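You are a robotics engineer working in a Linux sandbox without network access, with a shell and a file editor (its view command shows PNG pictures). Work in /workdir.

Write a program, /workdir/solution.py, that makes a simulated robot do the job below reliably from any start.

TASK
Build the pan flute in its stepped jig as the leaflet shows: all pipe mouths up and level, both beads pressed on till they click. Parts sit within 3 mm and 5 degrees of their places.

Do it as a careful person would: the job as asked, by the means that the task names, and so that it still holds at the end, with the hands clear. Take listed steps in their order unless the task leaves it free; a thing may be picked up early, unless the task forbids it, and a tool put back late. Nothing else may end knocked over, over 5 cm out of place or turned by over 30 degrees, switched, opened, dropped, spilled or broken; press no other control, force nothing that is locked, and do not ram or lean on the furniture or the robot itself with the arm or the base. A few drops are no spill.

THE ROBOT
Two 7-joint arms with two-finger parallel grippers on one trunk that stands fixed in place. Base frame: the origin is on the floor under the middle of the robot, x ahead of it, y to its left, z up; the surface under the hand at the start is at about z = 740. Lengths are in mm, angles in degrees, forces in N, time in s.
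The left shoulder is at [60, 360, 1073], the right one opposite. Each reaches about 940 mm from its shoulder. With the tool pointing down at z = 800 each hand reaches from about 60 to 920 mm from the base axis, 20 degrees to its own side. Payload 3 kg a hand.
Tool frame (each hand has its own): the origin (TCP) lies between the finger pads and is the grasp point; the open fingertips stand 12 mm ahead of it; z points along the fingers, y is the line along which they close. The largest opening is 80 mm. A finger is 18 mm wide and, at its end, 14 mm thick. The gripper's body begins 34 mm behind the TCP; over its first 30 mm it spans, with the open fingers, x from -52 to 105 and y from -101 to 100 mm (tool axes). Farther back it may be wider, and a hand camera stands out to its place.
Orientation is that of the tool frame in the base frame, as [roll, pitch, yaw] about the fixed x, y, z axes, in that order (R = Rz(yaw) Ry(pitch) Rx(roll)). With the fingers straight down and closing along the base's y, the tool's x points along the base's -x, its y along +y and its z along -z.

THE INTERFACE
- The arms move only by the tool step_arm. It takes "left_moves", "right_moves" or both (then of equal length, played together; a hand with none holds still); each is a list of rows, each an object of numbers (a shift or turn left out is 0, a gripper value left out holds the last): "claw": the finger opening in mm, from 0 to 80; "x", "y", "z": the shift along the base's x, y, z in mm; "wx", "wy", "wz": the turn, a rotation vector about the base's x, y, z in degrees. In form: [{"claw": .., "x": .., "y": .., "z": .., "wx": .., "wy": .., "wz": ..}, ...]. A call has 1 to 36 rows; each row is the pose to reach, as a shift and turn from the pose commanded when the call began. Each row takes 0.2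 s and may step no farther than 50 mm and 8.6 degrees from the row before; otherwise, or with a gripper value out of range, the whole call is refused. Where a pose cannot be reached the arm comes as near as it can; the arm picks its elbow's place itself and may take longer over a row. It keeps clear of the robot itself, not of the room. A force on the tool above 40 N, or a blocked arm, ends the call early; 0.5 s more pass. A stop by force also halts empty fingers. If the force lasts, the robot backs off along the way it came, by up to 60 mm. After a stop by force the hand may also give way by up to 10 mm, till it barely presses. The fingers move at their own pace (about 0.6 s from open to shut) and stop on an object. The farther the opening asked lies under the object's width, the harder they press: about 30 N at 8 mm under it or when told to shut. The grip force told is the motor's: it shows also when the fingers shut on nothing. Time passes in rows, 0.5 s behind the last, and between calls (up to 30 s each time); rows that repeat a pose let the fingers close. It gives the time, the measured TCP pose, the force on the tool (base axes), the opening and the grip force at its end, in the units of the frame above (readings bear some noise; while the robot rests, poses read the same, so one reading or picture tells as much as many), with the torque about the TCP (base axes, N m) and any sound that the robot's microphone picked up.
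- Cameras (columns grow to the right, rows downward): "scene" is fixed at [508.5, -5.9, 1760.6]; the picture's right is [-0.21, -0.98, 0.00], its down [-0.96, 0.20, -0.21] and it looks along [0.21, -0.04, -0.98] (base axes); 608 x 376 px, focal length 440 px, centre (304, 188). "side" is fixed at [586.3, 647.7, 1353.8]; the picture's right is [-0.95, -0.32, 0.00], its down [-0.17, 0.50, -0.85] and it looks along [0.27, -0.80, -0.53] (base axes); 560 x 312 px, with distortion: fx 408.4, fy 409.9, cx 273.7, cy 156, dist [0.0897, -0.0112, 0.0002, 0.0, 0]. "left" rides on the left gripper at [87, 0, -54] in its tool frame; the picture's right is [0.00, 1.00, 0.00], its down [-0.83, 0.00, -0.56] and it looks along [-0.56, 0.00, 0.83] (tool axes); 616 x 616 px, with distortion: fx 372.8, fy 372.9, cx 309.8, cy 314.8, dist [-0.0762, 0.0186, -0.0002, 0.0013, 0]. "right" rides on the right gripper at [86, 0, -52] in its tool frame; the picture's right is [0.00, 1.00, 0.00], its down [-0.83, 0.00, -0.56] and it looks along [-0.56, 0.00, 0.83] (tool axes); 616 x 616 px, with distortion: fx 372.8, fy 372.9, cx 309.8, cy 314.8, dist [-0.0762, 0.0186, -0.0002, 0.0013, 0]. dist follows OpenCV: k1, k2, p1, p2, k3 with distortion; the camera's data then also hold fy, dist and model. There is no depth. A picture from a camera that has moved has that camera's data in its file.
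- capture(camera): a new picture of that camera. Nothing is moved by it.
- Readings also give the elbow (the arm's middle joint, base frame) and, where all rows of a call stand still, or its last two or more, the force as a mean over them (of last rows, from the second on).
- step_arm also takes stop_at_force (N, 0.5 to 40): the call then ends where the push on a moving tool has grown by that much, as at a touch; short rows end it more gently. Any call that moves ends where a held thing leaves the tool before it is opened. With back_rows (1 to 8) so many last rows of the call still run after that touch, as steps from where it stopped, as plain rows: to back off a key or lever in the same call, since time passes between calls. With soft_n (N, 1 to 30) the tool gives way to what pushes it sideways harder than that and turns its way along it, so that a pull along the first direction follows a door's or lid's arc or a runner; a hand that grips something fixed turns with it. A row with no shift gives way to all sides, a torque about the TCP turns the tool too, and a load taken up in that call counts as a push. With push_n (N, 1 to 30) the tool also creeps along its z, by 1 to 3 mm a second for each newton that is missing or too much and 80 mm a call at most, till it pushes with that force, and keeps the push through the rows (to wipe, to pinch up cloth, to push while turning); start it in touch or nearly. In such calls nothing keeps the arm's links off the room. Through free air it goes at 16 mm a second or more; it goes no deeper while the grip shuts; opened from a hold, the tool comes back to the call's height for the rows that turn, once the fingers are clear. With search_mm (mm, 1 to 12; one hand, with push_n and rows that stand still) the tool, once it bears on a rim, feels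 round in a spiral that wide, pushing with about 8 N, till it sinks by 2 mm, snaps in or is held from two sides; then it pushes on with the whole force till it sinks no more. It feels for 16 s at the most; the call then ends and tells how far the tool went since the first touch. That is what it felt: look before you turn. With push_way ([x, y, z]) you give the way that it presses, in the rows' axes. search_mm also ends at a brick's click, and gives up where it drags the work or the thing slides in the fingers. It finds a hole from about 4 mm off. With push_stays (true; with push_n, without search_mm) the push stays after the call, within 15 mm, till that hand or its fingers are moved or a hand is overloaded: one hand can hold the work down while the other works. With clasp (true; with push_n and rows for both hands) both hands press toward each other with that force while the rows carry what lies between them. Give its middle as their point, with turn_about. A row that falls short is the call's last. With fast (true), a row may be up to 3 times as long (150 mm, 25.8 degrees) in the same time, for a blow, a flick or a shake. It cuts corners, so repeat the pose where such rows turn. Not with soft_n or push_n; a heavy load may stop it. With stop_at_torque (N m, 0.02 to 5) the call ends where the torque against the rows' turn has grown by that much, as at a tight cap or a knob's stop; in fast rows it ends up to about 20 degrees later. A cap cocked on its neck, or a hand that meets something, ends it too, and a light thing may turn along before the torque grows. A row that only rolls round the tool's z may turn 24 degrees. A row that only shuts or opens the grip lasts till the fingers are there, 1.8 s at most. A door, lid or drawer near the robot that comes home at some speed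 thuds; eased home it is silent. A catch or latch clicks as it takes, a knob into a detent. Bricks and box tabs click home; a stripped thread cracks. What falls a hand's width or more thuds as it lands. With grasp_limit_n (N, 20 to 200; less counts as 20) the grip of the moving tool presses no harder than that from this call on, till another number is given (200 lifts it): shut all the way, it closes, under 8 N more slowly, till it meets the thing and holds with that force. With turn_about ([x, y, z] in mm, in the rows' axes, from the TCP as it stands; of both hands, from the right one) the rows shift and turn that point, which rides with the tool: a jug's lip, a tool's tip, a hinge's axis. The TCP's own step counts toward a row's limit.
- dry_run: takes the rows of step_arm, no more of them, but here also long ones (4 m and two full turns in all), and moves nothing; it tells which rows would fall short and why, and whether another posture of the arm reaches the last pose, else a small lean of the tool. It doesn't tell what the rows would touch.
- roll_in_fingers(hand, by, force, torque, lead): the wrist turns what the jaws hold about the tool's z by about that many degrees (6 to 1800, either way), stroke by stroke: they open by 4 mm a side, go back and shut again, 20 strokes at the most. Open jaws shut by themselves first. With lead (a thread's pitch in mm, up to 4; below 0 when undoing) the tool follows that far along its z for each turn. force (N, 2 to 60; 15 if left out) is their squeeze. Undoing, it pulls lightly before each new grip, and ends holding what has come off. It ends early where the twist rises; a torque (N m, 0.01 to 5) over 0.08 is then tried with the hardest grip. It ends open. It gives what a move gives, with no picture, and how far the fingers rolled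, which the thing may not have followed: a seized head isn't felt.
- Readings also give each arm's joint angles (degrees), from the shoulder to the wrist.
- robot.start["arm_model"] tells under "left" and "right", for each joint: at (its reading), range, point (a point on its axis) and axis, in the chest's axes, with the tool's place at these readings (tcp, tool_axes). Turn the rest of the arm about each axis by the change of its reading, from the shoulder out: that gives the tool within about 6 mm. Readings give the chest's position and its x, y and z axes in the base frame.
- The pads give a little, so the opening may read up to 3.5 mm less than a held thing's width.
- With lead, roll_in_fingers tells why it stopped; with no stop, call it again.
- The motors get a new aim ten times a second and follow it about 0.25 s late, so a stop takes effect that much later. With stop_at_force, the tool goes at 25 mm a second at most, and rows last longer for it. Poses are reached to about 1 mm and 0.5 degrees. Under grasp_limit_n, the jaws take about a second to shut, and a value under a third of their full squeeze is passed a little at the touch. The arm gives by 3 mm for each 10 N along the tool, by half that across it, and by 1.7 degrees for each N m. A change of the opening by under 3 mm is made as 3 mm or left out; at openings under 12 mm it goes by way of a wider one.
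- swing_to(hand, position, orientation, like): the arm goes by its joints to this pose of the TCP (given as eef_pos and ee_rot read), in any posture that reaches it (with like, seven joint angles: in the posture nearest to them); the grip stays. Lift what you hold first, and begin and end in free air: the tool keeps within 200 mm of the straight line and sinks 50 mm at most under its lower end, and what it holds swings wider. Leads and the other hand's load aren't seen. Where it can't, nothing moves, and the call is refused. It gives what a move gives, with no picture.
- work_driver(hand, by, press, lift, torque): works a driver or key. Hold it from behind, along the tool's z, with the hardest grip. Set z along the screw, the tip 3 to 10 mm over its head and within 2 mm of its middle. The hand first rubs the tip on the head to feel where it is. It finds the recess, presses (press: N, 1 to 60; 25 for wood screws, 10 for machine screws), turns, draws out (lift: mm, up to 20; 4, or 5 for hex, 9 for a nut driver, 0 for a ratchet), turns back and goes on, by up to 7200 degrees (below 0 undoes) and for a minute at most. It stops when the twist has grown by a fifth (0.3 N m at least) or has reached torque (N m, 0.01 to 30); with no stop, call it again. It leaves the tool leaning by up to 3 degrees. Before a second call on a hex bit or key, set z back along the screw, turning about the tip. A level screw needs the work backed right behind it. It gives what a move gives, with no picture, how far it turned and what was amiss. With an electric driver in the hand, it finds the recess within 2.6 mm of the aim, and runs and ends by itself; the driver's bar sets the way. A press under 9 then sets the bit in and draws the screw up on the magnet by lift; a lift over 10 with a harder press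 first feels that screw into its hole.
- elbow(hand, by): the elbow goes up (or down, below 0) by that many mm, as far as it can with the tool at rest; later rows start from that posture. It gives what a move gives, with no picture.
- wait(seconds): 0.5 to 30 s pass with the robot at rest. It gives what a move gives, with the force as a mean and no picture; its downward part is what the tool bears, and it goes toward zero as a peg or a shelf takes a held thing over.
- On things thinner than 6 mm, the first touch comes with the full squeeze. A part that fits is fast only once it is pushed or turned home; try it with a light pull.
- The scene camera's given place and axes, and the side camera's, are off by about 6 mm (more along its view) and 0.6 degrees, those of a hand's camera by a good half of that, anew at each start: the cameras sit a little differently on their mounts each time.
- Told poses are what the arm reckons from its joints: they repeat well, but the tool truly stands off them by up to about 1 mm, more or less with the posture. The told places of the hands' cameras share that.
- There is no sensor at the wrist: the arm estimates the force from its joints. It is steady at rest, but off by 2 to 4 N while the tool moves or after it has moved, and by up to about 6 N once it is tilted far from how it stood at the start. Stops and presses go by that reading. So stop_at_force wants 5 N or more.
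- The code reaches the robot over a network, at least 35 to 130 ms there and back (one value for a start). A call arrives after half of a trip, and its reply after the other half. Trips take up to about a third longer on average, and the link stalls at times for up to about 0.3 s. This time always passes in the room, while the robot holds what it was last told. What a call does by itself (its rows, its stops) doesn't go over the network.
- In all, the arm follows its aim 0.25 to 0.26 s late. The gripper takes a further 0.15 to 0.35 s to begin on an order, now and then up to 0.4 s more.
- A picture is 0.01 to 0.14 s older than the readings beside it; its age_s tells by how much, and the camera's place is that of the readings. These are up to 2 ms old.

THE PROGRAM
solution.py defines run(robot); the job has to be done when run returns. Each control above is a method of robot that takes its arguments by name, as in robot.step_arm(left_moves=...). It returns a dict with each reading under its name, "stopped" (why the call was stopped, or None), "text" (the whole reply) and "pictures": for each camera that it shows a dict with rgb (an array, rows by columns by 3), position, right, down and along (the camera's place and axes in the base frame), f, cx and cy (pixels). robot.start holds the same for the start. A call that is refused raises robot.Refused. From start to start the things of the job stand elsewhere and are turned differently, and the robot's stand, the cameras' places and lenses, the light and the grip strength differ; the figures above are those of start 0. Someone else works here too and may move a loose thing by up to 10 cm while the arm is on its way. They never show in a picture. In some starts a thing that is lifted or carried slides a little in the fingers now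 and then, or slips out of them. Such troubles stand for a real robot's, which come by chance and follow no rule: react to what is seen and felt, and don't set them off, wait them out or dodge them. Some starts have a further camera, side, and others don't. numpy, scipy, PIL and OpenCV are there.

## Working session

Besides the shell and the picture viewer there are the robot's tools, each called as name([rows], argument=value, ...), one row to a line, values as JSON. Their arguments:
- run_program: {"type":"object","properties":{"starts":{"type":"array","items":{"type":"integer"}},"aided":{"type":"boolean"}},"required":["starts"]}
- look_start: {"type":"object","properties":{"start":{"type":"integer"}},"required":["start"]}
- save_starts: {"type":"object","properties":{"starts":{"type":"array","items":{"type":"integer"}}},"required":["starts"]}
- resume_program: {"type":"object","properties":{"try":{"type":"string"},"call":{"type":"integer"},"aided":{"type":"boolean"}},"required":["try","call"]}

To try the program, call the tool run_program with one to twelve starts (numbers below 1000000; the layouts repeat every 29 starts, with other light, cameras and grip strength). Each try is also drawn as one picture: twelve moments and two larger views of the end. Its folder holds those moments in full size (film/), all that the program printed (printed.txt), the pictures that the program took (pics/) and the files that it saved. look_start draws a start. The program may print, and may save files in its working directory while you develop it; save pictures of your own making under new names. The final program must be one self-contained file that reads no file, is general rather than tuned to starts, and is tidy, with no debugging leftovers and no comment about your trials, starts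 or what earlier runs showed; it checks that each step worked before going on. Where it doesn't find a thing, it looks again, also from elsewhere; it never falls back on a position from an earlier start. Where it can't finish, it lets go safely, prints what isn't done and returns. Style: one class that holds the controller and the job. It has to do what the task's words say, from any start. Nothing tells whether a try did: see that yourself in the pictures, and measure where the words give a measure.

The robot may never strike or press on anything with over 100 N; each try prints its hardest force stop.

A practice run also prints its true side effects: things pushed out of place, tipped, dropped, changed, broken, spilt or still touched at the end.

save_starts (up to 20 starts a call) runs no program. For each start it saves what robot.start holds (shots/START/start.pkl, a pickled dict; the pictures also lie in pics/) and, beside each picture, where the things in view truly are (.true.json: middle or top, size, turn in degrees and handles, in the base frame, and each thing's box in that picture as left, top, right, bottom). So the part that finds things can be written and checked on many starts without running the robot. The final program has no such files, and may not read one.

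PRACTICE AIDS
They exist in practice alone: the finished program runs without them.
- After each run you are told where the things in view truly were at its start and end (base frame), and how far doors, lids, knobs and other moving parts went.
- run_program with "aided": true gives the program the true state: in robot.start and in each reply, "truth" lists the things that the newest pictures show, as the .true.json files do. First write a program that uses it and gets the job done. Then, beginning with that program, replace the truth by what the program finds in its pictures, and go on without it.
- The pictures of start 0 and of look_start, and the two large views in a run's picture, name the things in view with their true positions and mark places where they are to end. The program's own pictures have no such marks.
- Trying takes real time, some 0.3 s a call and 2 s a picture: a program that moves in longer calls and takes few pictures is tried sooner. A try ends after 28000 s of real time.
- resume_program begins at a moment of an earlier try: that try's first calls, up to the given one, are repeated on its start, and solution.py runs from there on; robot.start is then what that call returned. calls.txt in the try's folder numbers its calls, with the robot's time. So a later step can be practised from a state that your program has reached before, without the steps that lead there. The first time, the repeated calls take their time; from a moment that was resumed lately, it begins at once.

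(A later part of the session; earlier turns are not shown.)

```bash
cd /workdir && cat dev/src/60*.py
```

```text
# ---------------------------------------------------------------- the parts and how they are held

def resting(shape, roll=0.0, pitch=0.0, base=0.0):
    """The pose of a shape tipped about x and y, with its middle over the origin and its lowest point at the base."""
    pose = turn('y', pitch) @ turn('x', roll) @ frame(-shape.middle)
    return shift(z=base - place(pose, skin(shape.solids, 3.0))[:, 2].min()) @ pose


def make_rest(pose, marks, yaws, alike=(), loose=False):
    """A way that a thing may lie, with its marks above the table and the headings at which to search for it.
    alike: poses, in the thing's own frame, that the marks cannot tell from this one.
    A loose rest also stands for the heights and slopes near its own."""
    marks = [(name, weight, place(pose, points)) for name, weight, points in marks]
    if lean(pose) > 1:
        for _, _, points in marks:
            points[:, 2] = np.maximum(4 * np.round(points[:, 2] / 4), 0)
    return SimpleNamespace(pose=pose, marks=marks, yaws=yaws, alike=list(alike), loose=loose)


def make_thing(name, shape, rests, kind=None, **more):
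    """The usual rest comes first."""
    return SimpleNamespace(name=name, shape=shape, rests=rests, kind=kind, pose=None, lost=True, **more)


def make_fixture(name, shape, yaws):
    return make_thing(name, shape, [make_rest(np.eye(4), shape.marks, yaws)])


def make_hold(cost, pose, width, exact=True, rolls=(0,), reach=0.0):
    """A way to hold a part: the tool's pose in the part's frame. Only an exact hold will do for seating it.
    The tool may come rolled about a point between the pads, where the part rights itself as they close."""
    return SimpleNamespace(cost=cost, pose=pose, width=width, exact=exact, roll_costs=(np.array(rolls) / 6) ** 2,
                           rolls=np.array([shift(z=reach) @ turn('x', roll) @ shift(z=-reach) for roll in rolls]))


def bar_holds(pegged):
    holds = []
    for tilt in range(-48, 49, 8):
        tips = 12 * np.cos(np.radians(tilt)) + 9 * abs(np.sin(np.radians(tilt))) + 2
        for x in (0, -21, 21, -42, 42, -58, 58, -78, 78, -96, 96):
            cost = ((x - 21) / 35) ** 2 + max(tilt, 0) / 16
            holds.append(make_hold(cost, shift(x, 0, tips) @ tool_axes(0, tilt), 28, abs(x) < 60))
        for x in (-31.5, 31.5, -73.5, 73.5):
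            holds += [make_hold((x / 35) ** 2, shift(x, 8, 7) @ turn('x', -90) @ tool_axes(yaw, tilt), 14, False)
                      for yaw in (0, 180)]
        if pegged:
            holds += [make_hold(3, shift(PEGS[1], 0, COLLAR + tips) @ tool_axes(yaw, tilt), 7, False)
                      for yaw in range(0, 360, 15)]
    return holds


def round_holds(width, stations, pad_points, rolls=(0,)):
    """Holds across a round part, with a station (cost, height) of its axis at a point (cost, x, z) between the pads."""
    return [make_hold(cost + more, shift(z=height) @ tool_axes(0, tilt) @ shift(-x, 0, -z), width, True, rolls, z)
            for cost, height in stations for more, x, z in pad_points for tilt in range(-176, 177, 8)]


def make_part(name, kind, step, shape, rests, seat, entry, holds, stands):
    """step: its number in the leaflet; seat: its place in the jig; entry: the height over that where it is free;
    stands: the ways to set it down. Its span runs from its middle to one of its ends."""
    span = {'bar': (104, 0, 0), 'pipe': shape.middle, 'bead': (0, 0, 0)}[kind]
    turns = np.array([turn('z', angle) for angle in range(0, 360, 180 if kind == 'bar' else 10)])
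    return make_thing(name, shape, rests, kind, seat=seat, entry=entry, turns=turns, span=np.array(span),
                      holds=holds, exact_holds=[hold for hold in holds if hold.exact],
                      high_holds=[hold for hold in holds if hold.pose[2, 3] > 2 * shape.middle[2] - 4],
                      stands=[resting(shape, roll) for roll in stands], step=step,
                      toil=0, misses=[], shut_in=False, clicked=False, done=False)


def end_for_end(shape):
    return frame(shape.middle) @ turn('y', 180) @ frame(-shape.middle)


def make_bar(name, step, pegged, height, entry):
    shape, half, whole = bar_shape(pegged), range(0, 180, 2), range(0, 360, 3)
    alike = [end_for_end(shape)] * pegged
    rests = [make_rest(shift(z=base), shape.marks, half, alike) for base in (0, height)]
    for roll, pitch in [(90, 0), (25, 0), (65, 0)] + [(roll, pitch) for roll in (0, 90) for pitch in (9, 18, 28)]:
        marks = shape.side_marks if roll > 45 else shape.marks
        rests.append(make_rest(resting(shape, roll, pitch), marks, whole, alike, roll + pitch != 90))
    return make_part(name, 'bar', step, shape, rests, shift(z=height), entry, bar_holds(pegged), (0, 90))


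def make_pipe(step, x, length, colour):
    shape, foot = pipe_shape(length, colour), MOUTH - length
    flipped = [end_for_end(shape)]
    slid = flipped + [shift(z=z) @ way for z in (-6, 6) for way in [np.eye(4)] + flipped]
    rests = [make_rest(shift(z=base), shape.marks, [0], flipped)
             for base in (5, 0, 12, *(MOUTH - np.array(PIPE_LENGTHS)))]
    rests += [make_rest(resting(shape, 90, 0, base), shape.side_marks, range(0, 180, 4), slid)
              for base in (0, 12, RACK, POST + BAR)]
    rests += [make_rest(resting(shape, roll), shape.side_marks, range(0, 360, 4), flipped, True)
              for roll in (82, 74, 66, 57, 48, 38, 26)]
    stations = [(0, length - 25), (0.4, length - 16), (1.8, length - 9), (3, length - 3), (3, length / 2), (6, 16)]
    holds = round_holds(16, stations, [(0, 0, 0), (1.5, 0, 7), (2, -6, 8), (2, 6, 8)])
    return make_part(f'{colour} pipe', 'pipe', step, shape, rests, shift(x, 0, foot), POST + BAR + 10 - foot,
                     holds, (0, 90))


def make_bead(name, x):
    shape, top = bead_shape(), POST + COLLAR + BAR
    alike = [resting(shape, 180)]
    alike += [turn('z', yaw) @ resting(shape, roll) for roll in (90, 130) for yaw in range(0, 360, 24)]
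    rests = [make_rest(shift(z=base), shape.marks, [0], alike, True) for base in (0, 12, RACK, POST + BAR, top + 2)]
    pad_points = [(0, 0, 7), (0.5, -4, 7.5), (0.5, 4, 7.5), (1.2, -6, 8), (1.2, 6, 8),
                  (3, 0, 11), (4, -5, 11), (4, 5, 11)]
    holds = round_holds(19, [(0, 8)], pad_points, (0, -5, 5, -10, 10))
    return make_part(name, 'bead', 6, shape, rests, shift(x, 0, top), 22, holds, (0, 102))


def make_parts():
    """The parts in the leaflet's order."""
    return [make_bar('pegged bar', 2, True, POST, 16),
            *map(make_pipe, (3, 3, 3, 4, 4, 4, 4), HOLES, PIPE_LENGTHS, PIPE_COLOURS),
            make_bar('upper bar', 5, False, POST + COLLAR, MOUTH + 10 - POST - COLLAR),
            *map(make_bead, ('first bead', 'second bead'), PEGS)]


def middle(thing, pose=None):
    return place(thing.pose if pose is None else pose, thing.shape.middle)


def grounded(part, pose):
    """The pose, raised if it reaches into the table."""
    return shift(z=max(TABLE - place(pose, skin(part.shape.solids, 12.0))[:, 2].min(), 0)) @ pose


def spine(part, pose):
    return place(pose, np.linspace(-0.9, 0.9, 15)[:, None] * part.span + part.shape.middle)


def apart(part, pose, other):
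    """How far the part's ends are apart between two poses, seen from above and whichever way round it lies."""
    return min(norm((spine(part, pose)[::order] - spine(part, other))[:, :2], axis=1).max() for order in (1, -1))


def moves(part, pose, length, first):
    """The ways to push a part: the point touched, its step, and the motion of the part if nothing is in its way.
    A short part goes in any direction, from the first on. A long one goes lengthwise or sideways, or swings round
    one of its ends."""
    centre, along = middle(part, pose), pose[:3, :3] @ part.span
    if np.hypot(*along[:2]) < 20:
        steps = [place(turn('z', first + angle), (length, 0, 0)) for angle in range(0, 360, 15)]
        return [Move(centre, step, frame(step)) for step in steps]
    found, angle = [], np.degrees(length / (1.8 * np.hypot(*along[:2])))
    for end in (along, -along):
        step, pivot = length * unit(end * (1, 1, 0)), centre - end
        side = np.cross(UP, step)
        found += [Move(pivot, step, frame(step)), Move(centre, side, frame(side))]
        found += [Move(centre + 0.8 * end, s * side, frame(pivot) @ turn('z', s * angle) @ frame(-pivot))
                  for s in (-1, 1)]
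    return found


def ease(part, pose, surface, solids):
    """The pose shifted and turned a little, so that the points of the part's surface reach less into the solids."""
    points, centre, size = place(pose, surface), middle(part, pose), norm(part.shape.solids[0].half) / 1.7
    depths = -distance_to(solids, points)
    points, depths = points[depths > 0], depths[depths > 0]
    normals = (distance_to(solids, points[:, None] + 0.1 * np.eye(3)) + depths[:, None]) / 0.1
    rows = np.c_[normals, np.cross(points - centre, normals) / size] * depths[:, None]
    way = np.linalg.solve(rows.T @ rows + 0.05 * depths.max(initial=0.1) ** 2 * np.eye(6), rows.T @ depths ** 2)
    return frame(centre) @ from_twist(np.r_[way[:3], np.degrees(way[3:] / size)]) @ frame(-centre) @ pose


def outcome(part, before, move, solids):
    """The pose after the move, with the part sinking onto the solids and sliding along them. None if it sticks."""
    surface, pose = skin(part.shape.solids, 6.0), before
    solids = [TABLE_TOP] + [s for s in solids if gap_to([s], place(pose, surface), 50) < 50]
    share = from_twist(to_twist(frame(-move.touch) @ move.motion @ frame(move.touch)) / 8)
    for _ in range(8):
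        pose = frame(move.touch - UP) @ share @ frame(-move.touch) @ pose
        for _ in range(3):
            pose = ease(part, pose, surface, solids)
    went = place(pose @ inverse(before), move.touch) - move.touch
    free = went @ move.step > 0.65 * move.step @ move.step and gap_to(solids, place(pose, surface)) > -1.2
    return pose if free and middle(part, pose)[2] < middle(part, before)[2] + 4 else None


def refit(views, thing, guess, spread, others):
    """Fits a resting thing. spread: mm along the table and upward, and degrees of tipping."""
    along, upward, tipping = spread
    swing = np.degrees(along / max(thing.shape.solids[0].half))
    return fit(views, thing.shape, guess, (along, along, upward, tipping, tipping, swing), others,
               inverse(guess) @ frame(middle(thing, guess)))


def wrong_way_round(views, thing, pose, others):
    """Tells whether the thing is a pipe whose mouth, at this pose, would show brighter than its closed foot."""
    shades = []
    for end in (pose, pose @ end_for_end(thing.shape)) if thing.kind == 'pipe' else ():
        points, values = place(end, ring(2, 2 * thing.shape.middle[2])), []
        for view in views:
            eye, pixels = view.pose[:3, 3], project(view, points)
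            if (unit(eye - points[0]) @ end[:3, 2] > 0.42 and in_picture(view, pixels).all()
                    and not hidden(others + view.solids, points, eye).any()):
                values.append(sample(tint(view), pixels[None])[0, :, 0].min())
        shades.append(np.mean(values) if values else DUSK + 0.8 * abs(pose[2, 2]))
    return bool(shades) and shades[0] > shades[1]


def solve_mount(sightings, jig, jig_spread):
    """The hand camera's true place against its told one, and the jig's pose, from several sightings of the jig."""
    floor = np.diag(np.array([0.4, 0.4, 0.4, 0.08, 0.08, 0.08]) ** 2)
    weights = [np.linalg.cholesky(np.linalg.inv(np.linalg.inv(s.information + 1e-3 * np.eye(6)) + floor)).T
               for s in sightings]

    def misses(x):
        mount, pose = from_twist(x[:6]), jig @ from_twist(x[6:])
        errors = [w @ to_twist(inverse(pose) @ s.told @ mount @ s.seen) for s, w in zip(sightings, weights)]
        return np.concatenate(errors + [x[:6] / (4, 4, 5, 0.4, 0.4, 0.4), x[6:] / jig_spread])

    x = least_squares(misses, np.zeros(12), loss='soft_l1', f_scale=2.5).x
    return from_twist(x[:6]), jig @ from_twist(x[6:])


def upright(pose):
    """The pose set upright on the table."""
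    return shift(pose[0, 3], pose[1, 3], TABLE) @ turn('z', heading(pose))


def offset(part, pose, wanted):
    """How far (mm) and by how much (degrees) the part at this pose is off the wanted one."""
    between = inverse(wanted) @ pose
    angle = max(lean(between), abs(wrap(2 * heading(between))) / 2 * (part.kind == 'bar'))
    return norm(middle(part, pose) - middle(part, wanted)), angle
```

```bash
cd /workdir && sed -n 1,400p dev/src/70*.py
```

```text
# ---------------------------------------------------------------- the controller and the job

class FluteBuilder:
    """Drives the two arms and builds the flute. A step that goes wrong raises RuntimeError."""

    def __init__(self, robot):
        self.robot, self.readings = robot, robot.start
        self.arms = [make_arm(robot.start, name) for name in ('left', 'right')]
        for arm in self.arms:
            arm.aim = self.pose(arm)
            arm.camera = inverse(self.pose(arm)) @ make_view(robot.start['pictures'][arm.name]).pose
        self.jig = make_fixture('jig', jig_shape(), range(0, 360, 3))
        self.rack = make_fixture('rack', rack_shape(), range(0, 180, 3))
        self.parts, self.leaflets = make_parts(), []
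        self.unseen = [box(250, 1400, -900, 900, TABLE, TABLE + 280)]
        self.ground = self.bare = self.trouble = None
        self.clicks = self.vain_searches = 0

    # ------------------------------------------------------------ what is known

    def pose(self, arm):
        angles = self.readings[f'{arm.name}_ee_rot']
        return frame(self.readings[f'{arm.name}_eef_pos'], Rotation.from_euler('xyz', angles, degrees=True).as_matrix())

    def gap(self, arm):
        return self.readings[f'{arm.name}_finger_gap']

    def listen(self, reply):
        """Counts the beads that click on, less those that pop off again. Hands the reply on."""
        heard = str(reply.get('heard'))
        self.clicks += heard.count('snap') - heard.count('pop')
        return reply

    def solids(self, *without):
        """The solids of all things whose place is known, but for those named."""
        things = [thing for thing in [self.jig, self.rack] + self.leaflets + self.parts
                  if not thing.lost and not any(thing is other for other in without)]
        return [TRUNK] + [solid for thing in things for solid in moved(thing.shape.solids, thing.pose)]

    def load(self, arm):
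        """Points on the held part, in the tool frame."""
        return place(arm.grip, skin(arm.held.shape.solids, 4.0)) if arm.held else None

    def seat_of(self, part):
        return self.jig.pose @ part.seat

    def seated(self, part):
        """Tells whether the part is in its place; a bead may still have to be pressed down."""
        away, angle = offset(part, part.pose, self.seat_of(part))
        if part.kind == 'bead':
            return np.hypot(*(part.pose - self.seat_of(part))[:2, 3]) < 2.5 and away < 6.5 and angle < 15
        return away < 2.5 and angle < 4

    def possible(self, part, pose, slack):
        """Tells whether the part can rest at this pose: on something, but not in the table, a fixture or its like."""
        if not part.kind:
            return all(norm((pose - leaflet.pose)[:3, 3]) > 250 for leaflet in self.leaflets) or part is self.rack
        points = place(pose, skin(part.shape.solids, 12.0))
        height = points[:, 2].min() - TABLE
        under = points[points[:, 2] < TABLE + height + 4] - (slack + 2) * UP
        fixtures = self.solids(*self.parts, self.rack if part.kind == 'pipe' else None)
        twins = self.solids(self.jig, self.rack, part, *(other for other in self.parts if other.kind != part.kind))
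        return (height > -slack and (height < slack + 2 or gap_to(self.solids(part, *self.parts[-2:]), under) < -1)
                and gap_to(fixtures, points) > -slack - 6 * (part.kind == 'pipe')
                and gap_to(twins, spine(part, pose)) > 2)

    def hands(self):
        """The arms, the one that is at work first."""
        return sorted(self.arms, key=lambda arm: (arm.parked, not arm.calibrated))

    # ------------------------------------------------------------ moving

    def play(self, arm, poses, claw=None, **options):
        """Runs the tool through the poses, one a row. With a force among the options, tells whether it was stopped."""
        for first in range(0, len(poses), 36):
            rows, batch = [], poses[first:first + 36]
            for pose in batch:
                twist = np.r_[pose[:3, 3] - arm.aim[:3, 3], to_twist(pose @ inverse(arm.aim))[3:]]
                rows.append(dict(zip(('x', 'y', 'z', 'wx', 'wy', 'wz'), twist.tolist())))
            if claw is not None:
                rows[0]['claw'] = float(claw)
            self.readings = self.listen(self.robot.step_arm(**{f'{arm.name}_moves': rows}, **options))
            stopped, part = self.readings['stopped'], arm.held
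            astray = stopped or 'push_n' in options or norm((self.pose(arm) - batch[-1])[:3, 3]) > 2.5
            arm.aim = self.pose(arm) if astray else batch[-1]
            if part:
                part.pose = self.pose(arm) @ arm.grip
                if self.gap(arm) < arm.width - 4.5 or 'left the tool' in str(stopped):
                    arm.held, part.lost = None, True
                    raise RuntimeError(f'the {part.name} slipped out of the fingers')
            if stopped and not options:
                raise RuntimeError(stopped)
            if stopped:
                return True
        return False

    def glide(self, arm, goal, speed=20.0, **options):
        """Moves the tool on a straight line, by speed mm a row."""
        twist = to_twist(inverse(arm.aim) @ goal)
        count = int(max(norm(twist[:3]) / speed, norm(twist[3:]) / 4)) + 1
        return self.play(arm, [arm.aim @ from_twist(twist * (k + 1) / count) for k in range(count)], **options)

    def rise(self, arm, height, speed=12.0, **options):
        return self.glide(arm, shift(z=height + self.pose(arm)[2, 3] - arm.aim[2, 3]) @ arm.aim, speed, **options)

    def descend(self, arm, goal):
        """Lowers the tool from above to a pose at which it should touch nothing."""
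        self.glide(arm, shift(z=arm.aim[2, 3] - goal[2, 3] - 10) @ goal)
        self.glide(arm, goal, 5, stop_at_force=8)
        if norm(self.pose(arm)[:3, 3] - goal[:3, 3]) > 2.5:
            raise RuntimeError('the hand met something on its way down')

    def set_gap(self, arm, gap):
        self.play(arm, [arm.aim] * 3, claw=gap)

    def travel(self, arm, goal, claw=None):
        """Takes the hand to the goal on a way that is clear of all known things."""
        arm.parked = False
        gap = round(max(self.gap(arm), claw or 0))
        points = np.concatenate(hand_skin(gap) + ((self.load(arm),) if arm.held else ()))
        start = np.array(self.readings[f'{arm.name}_joint angles'])
        path = route(arm, start, goal, points, self.solids(arm.held) + self.unseen, 36 if arm.held else 46)
        if path is None:
            raise RuntimeError('no clear way for the hand')
        error = arm.aim[:3, 3] - chain(arm, start[None])[2][0, :3, 3]
        path[:, :3, 3] += np.linspace(1, 0, len(path))[:, None] * error
        self.play(arm, path, claw)
        if self.readings[f'{arm.name}_elbow'][2] < chain(arm, solve_joints(arm, goal)[0])[0][0, 3, 2] - 40:
            self.readings = self.listen(self.robot.elbow(hand=arm.name, by=300))
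        miss = to_twist(inverse(self.pose(arm)) @ goal)
        arm.aim = self.pose(arm) @ from_twist(np.clip(miss, -SLACK, SLACK))
        if norm(miss[:3]) > 6 or norm(miss[3:]) > 2:
            raise RuntimeError('the hand fell short')

    def park(self, arm):
        if not arm.parked:
            side = np.sign(arm.points[0][1])
            self.travel(arm, shift(400, side * 500, 1190) @ tool_axes(side * 20))
            arm.parked = True

    def use(self, arm):
        """Clears the room for this arm, and has its camera calibrated."""
        self.park(self.arms[arm is self.arms[0]])
        if not arm.calibrated:
            self.calibrate(arm)

    # ------------------------------------------------------------ seeing

    def look(self, arm):
        """A view from the hand's camera; it also serves to check on what the hand holds."""
        view = make_view(self.listen(self.robot.capture(camera=arm.name))['pictures'][arm.name])
        view.told = self.pose(arm) @ arm.camera
        view.pose = view.told @ arm.mount
        view.solids = swollen(moved(hand_solids(self.gap(arm))[:7], self.pose(arm)), 1.0)
        if arm.held:
            self.inspect(arm, view)
            view.solids += swollen(moved(arm.held.shape.solids, arm.held.pose), 1.0)
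        return view

    def view_of(self, arm, point, distance, yaw, tilt, *without):
        """A view of the point from as near to the wanted side as the arm gets, in a list that may be empty.
        Yaw 0 looks away from the shoulder."""
        aside = 0.4 * distance if arm.held else 0
        yaw, eye = yaw + bearing(point - arm.points[0]), place(arm.camera, (aside, -aside / 2, distance))
        options = [(y, t) for y in range(-180, 180, 15) for t in range(-40, 31, 10)]
        poses = np.array([frame(point) @ tool_axes(y, t) @ frame(-eye) for y, t in options])
        screens = self.solids(arm.held, *without)
        costs = [abs(wrap(y - yaw)) / 20 + abs(t - tilt) / 12
                 + 15 * hidden(screens, np.array([point]), (pose @ arm.camera)[:3, 3])[0]
                 for (y, t), pose in zip(options, poses)]
        _, best = cheapest(arm, poses, np.array(costs), 80, self.solids(arm.held) + self.unseen, load=self.load(arm))
        if best is None:
            return []
        self.travel(arm, poses[best], None if arm.held else 80)
        return [self.look(arm)]

    def calibrate(self, arm):
        """Looks at the jig from several sides to learn how the camera sits on the hand. Gives the views."""
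        views, sightings, first = [], [], not any(a.calibrated for a in self.arms)
        known = self.jig.pose
        for yaw, tilt, distance in CALIBRATION_VIEWS:
            centre = place(self.jig.pose, (0, 0, 50))
            for view in self.view_of(arm, centre, distance, yaw, tilt, self.jig, *self.parts):
                views.append(view)
                guesses = [self.jig.pose]
                if first and not sightings:
                    guess = search([view], self.jig.rests, centre, 60, 3.0, [], 1)[0][2]
                    guesses = [guess, guess @ turn('z', 180)]
                found = max((fit([view], self.jig.shape, guess, (5, 5, 5, 0.5, 0.5, 1.5), self.solids(self.jig))
                             for guess in guesses), key=lambda f: f.support)
                if found.support > 0.5 and found.count > 100:
                    sightings.append(SimpleNamespace(told=view.told, seen=inverse(view.pose) @ found.pose,
                                                     information=found.information))
                    spread = (30, 30, 0.4, 0.05, 0.05, 5) if first else (0.7, 0.7, 0.4, 0.05, 0.05, 0.1)
                    arm.mount, self.jig.pose = solve_mount(sightings, upright(found.pose if first else known), spread)
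        if len(sightings) < 3:
            raise RuntimeError('the jig is not in sight')
        for view in views:
            view.pose = view.told @ arm.mount
        arm.calibrated, arm.jig = True, self.jig.pose
        return views

    def spot(self, thing, views, centre, radius, cell, tumbled=False):
        """Searches the views for the thing around the centre, and notes its pose if it is there.
        A thing that may have tumbled is looked for in all its rests, else only in its usual one."""
        others, least = self.solids(thing), 0.2 if thing.kind == 'pipe' else 0.3
        rests = thing.rests if tumbled else thing.rests[:1]
        places = search(views, rests, centre, radius, cell, others, 24) if views else []
        places = [(score, rest, ground @ rest.pose) for score, rest, ground in places
                  if self.possible(thing, ground @ rest.pose, 8 + cell)]
        best = least
        for score, rest, guess in places[:8]:
            spread = (cell, 0.4, 0.1) if not tumbled else (cell, 2.5, 3) if rest.loose else (cell, 0.7, 0.6)
            for alike in [np.eye(4)] + rest.alike * tumbled if score > max(0.3, best) else ():
                found = refit(views, thing, guess @ alike, spread, others)
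                colour = resemblance(views, rest.marks, found.pose @ inverse(rest.pose @ alike), others)
                merit = found.support * colour - 0.01 * spread[2]
                if (found.count >= 20 and found.support > 0.45 and colour > 1.4 * least and merit > best
                        and self.possible(thing, found.pose, 4 + cell / 2)
                        and not wrong_way_round(views, thing, found.pose, others)):
                    best, thing.pose, thing.lost = merit, found.pose, False
        return best > least

    def survey(self, rank):
        """Finds the jig (at the scene camera's guess of this rank), the other things and the bare table."""
        for arm in self.arms:
            self.park(arm)
        view = make_view(self.robot.capture(camera='scene')['pictures']['scene'])
        self.jig.pose, self.jig.lost = search([view], self.jig.rests, (650, 0), 400, 4.0, [], rank + 1)[rank][2], False
        views = self.calibrate(min(self.arms, key=lambda a: norm(a.points[0] - self.jig.pose[:3, 3])))
        centre, self.leaflets, yaws = self.jig.pose[:3, 3], [], range(0, 360, 4)
        for radius in (480, 750):
            leaflet = make_fixture('leaflet', leaflet_shape(), yaws)
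            if self.spot(leaflet, views, centre, radius, 8.0):
                self.leaflets.append(leaflet)
                yaws = heading(leaflet.pose) + np.arange(-28, 29, 4)
        if not self.spot(self.rack, views, centre, 420, 4.0):
            self.seek(self.rack)
        for part in self.parts:
            self.spot(part, views, *((self.rack.pose[:3, 3], 100, 2.0) if part.kind == 'pipe' else (centre, 450, 3.0)))
        self.unseen, self.ground = [], table_grid(centre, 80, CELL)
        wood = cv2.medianBlur(colour_map(views, 'table', self.ground, self.solids()), 5) > 0.35
        self.bare = np.pad((wood | (distance_to(self.solids(), self.ground) < 25))[1:-1, 1:-1], 1)

    def seek(self, thing):
        """Looks for a lost thing from several sides: where it was last, then all round the jig, then from near by."""
        arm, centre, views = self.hands()[0], self.jig.pose[:3, 3], []
        known, tumbled = thing.pose, thing.kind is not None
        last = centre if known is None else upright(known)[:3, 3]
        for point, distance, yaws in ((last, 340, (-50, 50)), (last, 340, (140, -140)), (centre, 480, (-60, 60)),
                                      (centre, 480, (150, -150, 0))):
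            for yaw in yaws:
                views += self.view_of(arm, point + 30 * UP, distance, yaw + 40 * self.vain_searches, -20, self.jig)
            if self.spot(thing, views[-4:], point, distance - 100, 3.0, tumbled):
                if self.examine(arm, thing, views[-1]):
                    return
                thing.pose, thing.lost = known, True
        self.vain_searches += 1
        raise RuntimeError(f'the {thing.name} is nowhere to be seen')

    def examine(self, arm, thing, view):
        """Adds near views from two sides to the given one. Tells whether they show the thing near its noted pose."""
        point, distance = middle(thing), 280 if arm.held else 170 + max(thing.shape.solids[0].half)
        along = bearing(thing.pose[:3, 2]) - bearing(point - arm.points[0])
        lying = thing.kind == 'pipe' and abs(thing.pose[2, 2]) < 0.7
        sides = ((along + 25, 10), (along + 205, 10)) if lying else ((-70, -10), (70, -10))
        near = [seen for yaw, tilt in sides for seen in self.view_of(arm, point, distance, yaw, tilt, thing)]
        return self.spot(thing, near + [view], point, 24, 2.0, thing.kind is not None)

    def confirm(self, part, view, spread=(2, 0.7, 0.4)):
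        """Measures a resting part anew, if the view shows its place. Tells whether it is there; if not, it is lost."""
        found = refit([view], part, part.pose, spread, self.solids(part))
        if found.count >= 20:
            part.lost = found.support < (0.42 if part.kind == 'bead' else 0.55)
            part.pose = part.pose if part.lost else found.pose
        return not part.lost

    def inspect(self, arm, view):
        """Measures how the held part sits in the fingers, and notes it if it has slid."""
        part, tool, solids = arm.held, self.pose(arm), self.solids(arm.held)
        before, pivot = tool @ arm.anchor, inverse(arm.anchor)
        close = found = fit([view], part.shape, before, (0.7, 0.8, 0.6, 0.7, 0.3, 0.7), solids, pivot)
        best = close.support + 0.04 + 8 / max(close.count, 30)
        for drop in (0,) if close.support > 0.65 else (0, 8, 16, 24, 32):
            slid = fit([view], part.shape, shift(z=-drop) @ before, (4, 1, 4, 1.5, 6, 1.5), solids, pivot)
            if slid.support - 0.002 * drop > best and slid.count > close.count / 2:
                best, found = slid.support - 0.002 * drop, slid
        if found.support < (0.48 if part.kind == 'pipe' else 0.33):
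            raise RuntimeError(f'the {part.name} is not in the fingers as it was')
        arm.grip, part.pose = inverse(tool) @ found.pose, found.pose
        if found is not close:
            arm.anchor = arm.grip

    def sight_jig(self, arm, views):
        """Measures the jig, with what is seated in it, as these views have it."""
        done = [part for part in self.parts if part.done]
        whole = joined([thing.shape for thing in [self.jig] + done], [np.eye(4)] + [part.seat for part in done])
        others = self.solids(self.jig, arm.held, *done)
        found = fit(views, whole, arm.jig, (1.0, 1.0, 0.8, 0.12, 0.12, 0.2), others, shift(z=POST))
        if found.count >= 100 and found.support > 0.55 and norm((found.pose - arm.jig)[:3, 3]) < 4:
            self.jig.pose = found.pose
            for part in done:
                part.pose = self.seat_of(part)

    # ------------------------------------------------------------ planning

    def plan(self, part, holds, goals, entry, start=None, bound=np.inf):
        """A good hand and hold to take the part from the start (or where it is) to one of the goals, or None."""
        start, goals = grounded(part, part.pose) if start is None else start, np.reshape(goals, (-1, 1, 4, 4))
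        solids, best, enough = self.solids(part), SimpleNamespace(cost=bound, arm=None), bound
        tools = part.turns @ np.array([hold.pose for hold in holds])[:, None]
        least = slant(start @ tools).min(1) + slant(goals[0] @ tools).min(1) + [hold.cost for hold in holds]
        for k in np.argsort(least):
            hold, gap = holds[k], holds[k].width + SPARE
            if least[k] >= enough:
                break
            if gap_to(part.shape.solids, place(hold.pose, hand_skin(gap)[1])) < 4:
                continue
            picks = (start @ tools[k, :, None] @ hold.rolls).reshape(-1, 4, 4)
            puts = (goals @ tools[k]).reshape(-1, 4, 4)
            costs = hold.cost + slant(picks) + np.resize(hold.roll_costs, len(picks)) + staleness(picks, part.misses)
            pads, eyes = (picks @ shift(z=6))[:, :3, 3].mean(0), (picks @ self.arms[0].camera)[:, :3, 3]
            costs += 2.5 * hidden(solids, eyes + HOVER * UP, pads) + 1.5 * hidden(solids, eyes, pads)
            for arm in self.hands():
                cost, pick = cheapest(arm, picks, costs + arm.parked + (not arm.calibrated), gap, solids, [HOVER * UP],
                                      best.cost - min((slant(puts) + stretch(arm, puts)).min(), 99))
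                if pick is not None:
                    cost, put = cheapest(arm, puts, cost + slant(puts), gap, solids, [entry * UP], best.cost)
                    if put is not None:
                        enough = (cost + least[k]) / 2
                        best = SimpleNamespace(cost=cost, arm=arm, hold=hold, roll=hold.rolls[pick % len(hold.rolls)],
                                               approach=inverse(start) @ picks[pick])
        return best if best.arm else None

    def effort(self, part, pose, built=True, bound=HARD):
        """The cost of taking a part at this pose with a plain hold; for a bead, by default, once all else is built."""
        solids = self.solids(part) if not built or part.kind != 'bead' else self.solids(*self.parts) + [
            s for other in self.parts if other.kind != 'bead' for s in moved(other.shape.solids, self.seat_of(other))]
        holds = [hold for hold in part.holds if hold.cost < 2 + 1.1 * (part.kind == 'pipe')]
        picks = (grounded(part, pose) @ part.turns @ np.array([hold.pose for hold in holds])[:, None]).reshape(-1, 4, 4)
        costs = np.repeat([hold.cost for hold in holds], len(part.turns)) + slant(picks)
        return min(cheapest(arm, picks, costs, holds[0].width + SPARE, solids, [HOVER * UP], bound)[0]
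                   for arm in self.arms)

    def plan_push(self, arms, part, point, height, way):
        """The best hand and pose to push the part along the way, with the shut fingers or the foot of a held pipe
        starting at this height over the point. Gives None if there is none."""
        axes = np.array([tool_axes(yaw, tilt) for yaw in range(0, 360, 15) for tilt in range(-40, 41, 8)])
        best = SimpleNamespace(cost=np.inf, arm=None)
        for arm in arms:
            load, solids = self.load(arm), self.solids(part, arm.held)
            tip, pusher = (arm.grip @ shift(z=6), load) if arm.held else (shift(z=12) @ turn('x', 180), hand_skin(0)[0])
            tools = frame(point) @ axes @ frame(-tip[:3, 3])
            tools[:, 2, 3] = height - (axes[:, 2, :3] @ pusher.T).min(1)
            eyes = (tools @ arm.camera)[:, :3, 3] + way + (HOVER - 20) * UP
            costs = slant(tools) + (lean(tools @ tip) / 16) ** 2 + arm.parked
            costs += 4 * hidden(solids, eyes, middle(part) + way)
            askew = abs((unit(way) @ tools[:, :3, :2]).prod(1))
            costs += norm(tools[:, :3, 0] - arm.aim[:3, 0], axis=1) + 4 * askew * (not arm.held)
            gap = round(self.gap(arm)) if arm.held else 0
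            cost, k = cheapest(arm, tools, costs, gap, solids, [(HOVER - 20) * UP, way], best.cost, load)
            if k is not None:
                best = SimpleNamespace(cost=cost, arm=arm, tool=tools[k], way=way)
        return best if best.arm else None

    def plan_topple(self, bar, pose):
        """The push that lays a bar on its underside, if it lies on its side and has room to fall."""
        for side in (-1,) if bar is self.parts[0] else (-1, 1):
            way, centre = side * unit(pose[:3, 2] * (1, 1, 0)), middle(bar, pose)
            fallen = shift(*(centre + 24 * way)[:2], TABLE) @ turn('z', heading(pose))
            points = place(fallen, skin(bar.shape.solids, 5.0))
            if gap_to(self.solids(bar), points) > 4 and self.on_table(points):
                push = self.plan_push(self.hands(), bar, centre - 29 * way, centre[2] + 5, 42 * way + 6 * UP)
                if push:
                    return push
        return None

    def plan_stroke(self, arm, part, pose, move):
        """The push that makes the move with the part at this pose; it also tells the pose after. Or None."""
        way, across, solids = unit(move.step), unit(np.cross(UP, move.step)), self.solids(part, arm.held)
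        behind = move.touch - place(pose, skin(part.shape.solids, 4.0))
        rear = (behind @ way)[abs(behind @ across) < 10].max()
        radius, aside = (8, 4) if arm.held else (11.5, 7)
        floors = [z for z in TABLE + np.array([0, PLATE, RACK]) if z < move.touch[2] + 6 * (part.kind != 'bead')]
        for floor, run_up, sideways in product(floors, (RUN_UP, 3), aside * np.array([0, -0.5, 0.5, -1, 1])):
            start, path = move.touch - (run_up + rear + radius) * way + sideways * across, move.step + run_up * way
            start[2] = floor + 3
            track = np.linspace(start, start + path, 4)[:, None] + ring(radius, 0, 16)
            if gap_to(solids, track.reshape(-1, 3), 3) > 2.6:
                if arm.held and part.kind == 'bead':
                    glance = frame(-sideways * across * norm(move.step) / (rear + radius))
                    move = move._replace(motion=glance @ move.motion)
                after = outcome(part, pose, move, solids)
                if after is None or not self.on_table(place(after, skin(part.shape.solids, 12.0)) + 10 * way):
                    return None
                plan = self.plan_push([arm], part, start, start[2], path)
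                return plan and SimpleNamespace(arm=arm, tool=shift(z=-1.2) @ plan.tool, way=path, after=after)
        return None

    def plan_raking(self, arm, part):
```

```bash
cd /workdir && sed -n 400,800p dev/src/70*.py
```

```text
    def plan_raking(self, arm, part):
        """The poses on a way along which this arm can push the part to where it is easy to take. For a bead it is
        the shortest way with room to spare; for a long part, the first that is found toward open table."""
        long, solids = part.kind != 'bead', self.solids(part, arm.held)
        best, bound, length = [], np.inf if long else HARD + 25, STROKE * (1.5 if long else 2)
        queue, visited, remote = [(0, [grounded(part, part.pose)], None)], [], self.remoteness(solids)
        while queue and len(visited) < 200 and not (long and best):
            *_, toll, path, move = heappop(queue)
            if move:
                aim = move.motion @ path[-1]
                fresh = toll < bound and all(apart(part, aim, pose) > 0.47 * length for pose in visited)
                plan = fresh and self.plan_stroke(arm, part, path[-1], move)
                if not plan:
                    continue
                path = path + [plan.after]
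                cost = toll + self.effort(part, plan.after, bound=min(bound - toll, HARD - 2))
                if cost < bound:
                    best, bound = path[1:], cost
            visited.append(path[-1])
            for k, onward in enumerate(moves(part, path[-1], length, heading(self.jig.pose))):
                points = spine(part, onward.motion @ path[-1])
                spent = toll + 1.5 + (0 if long else min((16 - gap_to(solids, points, 16)) ** 2 / 16, 3))
                to_go = remote[self.cells(points)].mean() / 2 * long
                heappush(queue, (spent + to_go, len(visited), k, spent, path, onward))
        return best

    def cells(self, points):
        """The indices of the points in the table's map."""
        cells = np.rint((points[:, :2] - self.ground[0, 0, :2]) / CELL).astype(int)
        return tuple(np.clip(cells, 0, len(self.bare) - 1).T)

    def on_table(self, points):
        return self.bare[self.cells(points)].all()

    def reach(self):
        """A map of how far the table is out of easy reach."""
        nearest = np.min([norm((self.ground - arm.points[0])[..., :2], axis=-1) for arm in self.arms], 0)
        return np.maximum(abs(nearest - 540) - 130, 0)

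    def remoteness(self, solids):
        """A map of how far it is, round the solids, to open table within easy reach."""
        roomy = self.bare & (self.reach() < 50) & (distance_to(solids, self.ground + 50 * UP) > 100)
        toll = CELL * np.where(self.bare & (distance_to(solids, self.ground + 8 * UP) > 6), 1, 8)
        far = np.where(roomy, 0, 1e4)
        for _ in range(150):
            far = np.minimum(far, cv2.erode(far, cv2.getStructuringElement(cv2.MORPH_CROSS, (3, 3))) + toll)
        return far

    def onward_cost(self, part, pose, bound):
        """The cost of the step that would follow if the part rested at this pose."""
        if lean(pose) < 30 and part.kind == 'bead':
            return self.effort(part, pose, bound=bound)
        if lean(pose) > 30 and part.kind == 'bar':
            plan = self.plan_topple(part, pose)
        else:
            goals = [self.seat_of(part)] + [upright(frame(middle(part, pose)))] * int(lean(pose) > 30)
            plan = self.plan(part, part.exact_holds, goals, part.entry, pose, bound)
        return plan.cost if plan else np.inf

    def free_places(self, part, stand):
        """Poses in which the part can rest so on bare table, and from which it is easy to go on."""
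        free = self.bare & (distance_to(self.solids(part), self.ground + 8 * UP) > 0)
        room = cv2.distanceTransform(free.astype(np.uint8), cv2.DIST_L2, 5) * CELL
        handy = -norm(self.ground - self.jig.pose[:3, 3], axis=-1) / 10 - self.reach() / 3
        yaws = heading(self.jig.pose) + np.arange(0, 360, 30 if part.kind == 'bar' or lean(stand) > 1 else 360)
        scores = []
        for yaw in yaws:
            cells = np.rint(place(turn('z', yaw) @ stand, skin(part.shape.solids, 20.0))[:, :2] / CELL).astype(int)
            least = np.min([np.roll(room, -cell, (0, 1)) for cell in np.unique(cells, axis=0)], 0)
            scores.append(np.where(least > 24, np.minimum(least, 70) + handy, -np.inf))
        scores, places, bound = np.array(scores), [], np.inf
        while np.isfinite(scores.max()) and len(places) < (20 if bound < np.inf else 60):
            k, i, j = np.unravel_index(scores.argmax(), scores.shape)
            scores[k, norm(self.ground - self.ground[i, j], axis=-1) < 60] = -np.inf
            pose = frame(self.ground[i, j]) @ turn('z', yaws[k]) @ stand
            places.append((self.onward_cost(part, pose, bound), pose))
            bound = min(bound, places[-1][0] + 2)
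        return np.array([pose for cost, pose in places if cost < bound])

    # ------------------------------------------------------------ handling

    def pick(self, part, plan):
        arm, width, planned = plan.arm, plan.hold.width, part.pose
        self.use(arm)
        part.misses.append(planned @ plan.approach)
        self.travel(arm, shift(z=HOVER) @ planned @ plan.approach, width + SPARE)
        if not self.confirm(part, self.look(arm)) or offset(part, part.pose, planned)[0] > 4:
            part.misses.pop()
            raise RuntimeError(f'the {part.name} is not where it was')
        part.lost = True
        self.descend(arm, part.pose @ plan.approach)
        self.confirm(part, self.look(arm), (1, 0.7, 0.4))
        self.set_gap(arm, 0)
        if not -4 < self.gap(arm) - width < 2.5:
            part.lost = True
            self.set_gap(arm, max(self.gap(arm), width) + SPARE)
            raise RuntimeError(f'the fingers missed the {part.name}')
        part.misses.pop()
        grip = plan.roll @ inverse(self.pose(arm)) @ part.pose
        arm.anchor = arm.grip = shift(y=-(grip @ plan.approach @ inverse(plan.roll))[1, 3]) @ grip
        arm.held, arm.width, arm.origin, part.lost = part, width, part.pose, False
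        points, solids = place(part.pose, skin(part.shape.solids, 4.0)), self.solids(part)
        self.rise(arm, next((z for z in np.arange(HOVER, 150, 10) if gap_to(solids, points + (z - 6) * UP) > 0), HOVER))
        self.look(arm)
        if offset(part, arm.grip, grip)[0] > 5 and distance_to(moved(part.shape.solids, arm.grip), 5 * UP) > 0:
            self.set_down(arm, arm.origin)
            raise RuntimeError(f'the {part.name} slid to the very fingertips')

    def release(self, arm):
        """Lets go, lifts the hand and gives a view from there."""
        arm.held = None
        self.set_gap(arm, arm.width + SPARE)
        self.rise(arm, HOVER)
        return self.look(arm)

    def set_down(self, arm, places):
        """Lowers the held part at one of the places till it touches the table, and lets go."""
        part = arm.held
        tools = (np.reshape(places, (-1, 1, 4, 4)) @ part.turns @ inverse(arm.grip)).reshape(-1, 4, 4)
        costs = slant(tools) + staleness(tools, part.misses) + norm(tools[:, :3, 0] - arm.aim[:3, 0], axis=1)
        _, best = cheapest(arm, shift(z=3) @ tools, costs, arm.width + SPARE, self.solids(part), [40 * UP])
        if best is None:
            raise RuntimeError(f'there is no place to set the {part.name} down')
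        part.misses.append(tools[best])
        goal = tools[best] @ arm.grip
        self.travel(arm, shift(z=40) @ tools[best])
        with suppress(RuntimeError):
            self.look(arm)
        self.glide(arm, shift(z=36) @ goal @ inverse(arm.grip), 10)
        if not self.rise(arm, -60, 2.5, stop_at_force=6):
            raise RuntimeError('there is no table under the hand')
        part.misses.pop()
        part.pose = goal
        view = self.release(arm)
        part.lost = lean(goal) > 1 or not self.confirm(part, view, (2.5, 0.7, 0.4))

    def move_aside(self, part):
        """Moves the part to a free place, as nearly upright as the hands can. Tells whether they can at all."""
        if not self.plan(part, part.holds, grounded(part, part.pose), 0):
            return False
        for stand in part.stands[:1 + (lean(part.pose) > 20)]:
            places = self.free_places(part, stand)
            plan = len(places) and self.plan(part, part.holds, places, 40)
            if plan:
                self.pick(part, plan)
                self.set_down(plan.arm, places)
                return True
        return False

    def push(self, plan):
        arm = plan.arm
        self.use(arm)
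        self.travel(arm, shift(z=HOVER - 20) @ plan.tool, None if arm.held else 0)
        self.descend(arm, plan.tool)
        self.glide(arm, frame(plan.way) @ plan.tool, 5, stop_at_force=10)
        self.glide(arm, frame(-4 * unit(plan.way)) @ arm.aim)
        self.rise(arm, HOVER - 20)

    def topple(self, part):
        """Pushes over a bar that lies on its side. Tells whether it could."""
        plan = part.kind == 'bar' and lean(part.pose) > 50 and self.plan_topple(part, part.pose)
        if plan:
            part.lost = True
            self.push(plan)
        return bool(plan)

    def nudge(self, arm, part, stop):
        """Pushes a part by one short stroke toward a pose and looks where it went. Tells whether this arm can."""
        far, way = apart(part, part.pose, stop), middle(part, stop) - middle(part)
        options = moves(part, part.pose, min(far, STROKE * (1 if part.kind == 'bead' else 1.5)), bearing(way))
        options.sort(key=lambda move: apart(part, move.motion @ part.pose, stop))
        plans = filter(None, (self.plan_stroke(arm, part, part.pose, move) for move in options[:8]))
        plan = min(plans, key=lambda other: apart(part, other.after, stop), default=None)
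        if not plan or apart(part, plan.after, stop) > far - 2:
            return False
        self.push(plan)
        part.pose = plan.after
        if not self.follow(arm, part):
            part.lost = True
            self.seek(part)
        elif part.kind == 'pipe' and part.pose[:3, 2] @ plan.after[:3, 2] < 0:
            part.pose = part.pose @ end_for_end(part.shape)
        return True

    def follow(self, arm, part):
        """Measures a part that has been pushed. Tells whether it was found near where it should be."""
        view = self.look(arm)
        if part.kind != 'bead':
            return self.examine(arm, part, view)
        part.lost = True
        return self.confirm(part, view, (5, 0.4, 0.1)) or any(
            self.confirm(part, other, (9, 0.4, 0.1)) for other in self.view_of(arm, middle(part), 280, 0, -10, part))

    def rake(self, arm, part):
        """Pushes a part toward where it is easy to take. Tells whether this arm has moved it."""
        stops, strokes, plans = [], 0, 0
        while strokes < 40 and plans < 10 and (stops or self.effort(part, part.pose) > HARD - 2):
            if not stops:
                stops, plans = self.plan_raking(arm, part), plans + 1
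            if not stops:
                break
            distances = np.array([apart(part, part.pose, stop) for stop in stops])
            if distances[0] < (4 if len(stops) == 1 else 9) or distances.argmin() > 0:
                stops.pop(0)
            elif distances[0] < 45 and self.nudge(arm, part, stops[0]):
                strokes += 1
            else:
                stops = []
        return strokes > 0

    def rake_with_pipe(self, part):
        """Borrows the longest other pipe to rake the part out, then seats that pipe. Tells whether that was done."""
        pegged, upper, pipe = self.parts[0], self.parts[-3], self.parts[1 + (part is self.parts[1])]
        if pipe.lost or not pegged.done or self.effort(part, part.pose) < HARD - 2:
            return False
        pipe.entry = (upper if upper.done else pegged).seat[2, 3] + BAR + 10 - pipe.seat[2, 3]
        outward = min((middle(part) - arm.points[0] for arm in self.arms), key=norm)
        site = upright(frame(middle(part))) @ turn('z', bearing(outward))
        goals = [site @ shift(beyond, 0, 10) @ turn('y', -leaning) for beyond, leaning in ((45, 0), (30, 15), (0, 30))]
        plan = next(filter(None, (self.plan(pipe, pipe.high_holds, goal, pipe.entry) for goal in goals)), None)
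        if not plan:
            return False
        before, pipe.done = part.pose, False
        self.pick(pipe, plan)
        self.attempt(self.rake, plan.arm, part)
        if plan.arm.held:
            self.seat(plan.arm)
        part.lost = True
        return apart(part, part.pose, before) > 5

    def press_home(self, arm, bead, clicks):
        """Pushes down on a bead, harder step by step, till there has been a click."""
        for force in (18, 24, 30):
            if self.clicks == clicks:
                self.play(arm, [arm.aim] * 4, push_n=force, push_way=[0, 0, -1])
        bead.clicked = self.clicks > clicks

    def seat(self, arm):
        """Carries the held part to the jig, lowers it into its place and lets go."""
        part, solids, clicks = arm.held, self.solids(arm.held), self.clicks
        tools = self.seat_of(part) @ part.turns @ inverse(arm.grip)
        _, best = cheapest(arm, shift(z=1) @ tools, slant(tools), arm.width + SPARE - 1, solids, [part.entry * UP])
        if best is None:
            raise RuntimeError(f'the hand cannot seat the {part.name} with this grip')
        beside = np.array([frame(y * self.jig.pose[:3, 1] + (part.entry + 6) * UP) @ tools[best] for y in (-32, 32, 0)])
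        self.travel(arm, beside[cheapest(arm, beside, np.array([0, 0, 5.0]), arm.width, solids)[1] or 0])
        views = []
        for attempt in range(3):
            for height in (part.entry + 4, part.entry - 3):
                views = views[:1] + [self.look(arm)]
                self.sight_jig(arm, views)
                goal = self.seat_of(part) @ part.turns[best] @ inverse(arm.grip)
                if goal[2, 3] + height > arm.aim[2, 3] + 2:
                    self.rise(arm, goal[2, 3] + height - arm.aim[2, 3])
                self.glide(arm, shift(z=height) @ goal, 10)
            self.glide(arm, shift(z=-4) @ goal, 4, stop_at_force=16)
            self.look(arm)
            if attempt and part.kind != 'pipe' and not self.seated(part):
                self.play(arm, [arm.aim] * 3, push_n=14, search_mm=4, push_way=[0, 0, -1])
                self.look(arm)
            if self.seated(part):
                break
            self.glide(arm, shift(z=part.entry + 4) @ goal, 10)
        else:
            raise RuntimeError(f'the {part.name} does not go into its place')
        if part.kind == 'bead':
            self.press_home(arm, part, clicks)
        self.check_seat(arm, part, self.release(arm))
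        part.clicked = self.clicks > clicks

    def check_seat(self, arm, part, view):
        part.pose = self.seat_of(part)
        self.sight_jig(arm, [view])
        part.pose = self.seat_of(part)
        part.lost = (not self.confirm(part, view, (1.2, 1.2, 1.0)) or not self.seated(part)
                     or wrong_way_round([view], part, part.pose, self.solids(part)))

    def press(self, bead):
        """Presses a bead that sits on its peg with the shut fingertips."""
        top, clicks = place(self.seat_of(bead), (0, 0, BEAD)), self.clicks
        plan = self.plan_push(self.hands(), bead, top, top[2] + 10, -10 * UP)
        if not plan:
            raise RuntimeError(f'no hand can press the {bead.name}')
        self.use(plan.arm)
        self.travel(plan.arm, shift(z=HOVER - 20) @ plan.tool, 0)
        self.descend(plan.arm, plan.tool)
        self.rise(plan.arm, -20, 2.5, stop_at_force=10)
        self.press_home(plan.arm, bead, clicks)
        home = self.pose(plan.arm)[2, 3] < plan.tool[2, 3] - 9.5
        self.rise(plan.arm, HOVER)
        bead.clicked = self.clicks > clicks or home
        self.check_seat(plan.arm, bead, self.look(plan.arm))

    # ------------------------------------------------------------ the job

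    def attempt(self, step, *arguments):
        """Runs a step and tells whether it went well. If not, notes why and lifts the hands clear."""
        try:
            step(*arguments)
            return True
        except (RuntimeError, self.robot.Refused) as trouble:
            self.trouble = trouble
        for arm in self.arms:
            with suppress(RuntimeError, self.robot.Refused):
                if self.pose(arm)[2, 3] < TABLE + 200:
                    self.rise(arm, max(HOVER, arm.held.entry + 10) if arm.held else HOVER)
        return False

    def free_bead(self, bead):
        """Moves a bead beforehand if the flute would be in the way of taking it, or notes that it is shut in."""
        late = self.effort(bead, bead.pose)
        if not (late > EASY and self.effort(bead, bead.pose, built=False) < late - 2 and self.move_aside(bead)):
            bead.shut_in = late > HARD

    def share_pegs(self, first, second):
        """Gives each bead the peg on its side."""
        if not (first.lost or second.lost):
            if (first.pose - second.pose)[:3, 3] @ (self.seat_of(first) - self.seat_of(second))[:3, 3] < 0:
                first.seat, second.seat = second.seat, first.seat

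    def empty_hand(self, arm):
        """Sets the held part down: on a free place, or where it came from, or else on what is under the hand."""
        for stand in arm.held.stands + [None]:
            if arm.held:
                places = arm.origin if stand is None else self.free_places(arm.held, stand)
                if len(places):
                    self.attempt(self.set_down, arm, places)
        if arm.held:
            self.rise(arm, TABLE - self.pose(arm)[2, 3], 5, stop_at_force=6)
            arm.held.lost = True
            self.release(arm)

    def advance(self, part):
        """Takes the next step toward having the part in its place."""
        if self.hands()[0].held:
            self.empty_hand(self.hands()[0])
        elif part.lost:
            self.seek(part)
        elif not self.seated(part):
            self.fetch(part)
        elif part.kind == 'bead' and not part.clicked:
            self.press(part)
        else:
            part.pose, part.done = self.seat_of(part), True

    def fetch(self, part):
        """Seats the part, or else brings it into a better position. On its way a pipe rakes out shut-in beads."""
        shut_in = [bead for bead in self.parts if part.kind == 'pipe' and bead.shut_in and not bead.lost]
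        plan = (shut_in and self.plan(part, part.high_holds, self.seat_of(part), part.entry)
                or self.plan(part, part.exact_holds, self.seat_of(part), part.entry))
        if plan:
            self.pick(part, plan)
            for bead in shut_in:
                self.rake(plan.arm, bead)
                bead.shut_in = self.effort(bead, bead.pose) > HARD
            self.seat(plan.arm)
        elif not (self.topple(part) or self.move_aside(part) or any(self.rake(arm, part) for arm in self.hands())
                  or self.rake_with_pipe(part)):
            part.lost, part.toil = True, part.toil + 6
            self.seek(part)
            raise RuntimeError(f'no hand can take the {part.name} from where it lies')

    def install(self, parts):
        """Works through the leaflet's steps. Within a step, a part that makes much trouble waits for the others."""
        while undone := [part for part in parts if not part.done]:
            part = min(undone, key=lambda other: (other.step, other.toil // 10))
            if part.toil >= 30:
                return False
            part.toil += 1 if self.attempt(self.advance, part) else 4
        return True

    def build(self):
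        if not any(self.attempt(self.survey, rank) for rank in (0, 0, 1, 2)):
            return
        for part in self.parts:
            if part.lost:
                self.attempt(self.seek, part)
        for part in self.parts:
            if part.kind == 'bead' and not part.lost:
                self.attempt(self.free_bead, part)
        if self.install(self.parts[:-2]):
            self.share_pegs(*self.parts[-2:])
            self.install(self.parts)

    def finish(self):
        """Leaves the hands empty and clear, and tells what is not done."""
        for arm in self.hands():
            if arm.held:
                self.attempt(self.empty_hand, arm)
            self.attempt(self.park, arm)
        undone = [part.name for part in self.parts if not part.done]
        print(f"Not in place: {', '.join(undone)} ({self.trouble})." if undone else 'The pan flute is built.')


def run(robot):
    builder = FluteBuilder(robot)
    try:
        builder.build()
    finally:
        builder.finish()
```

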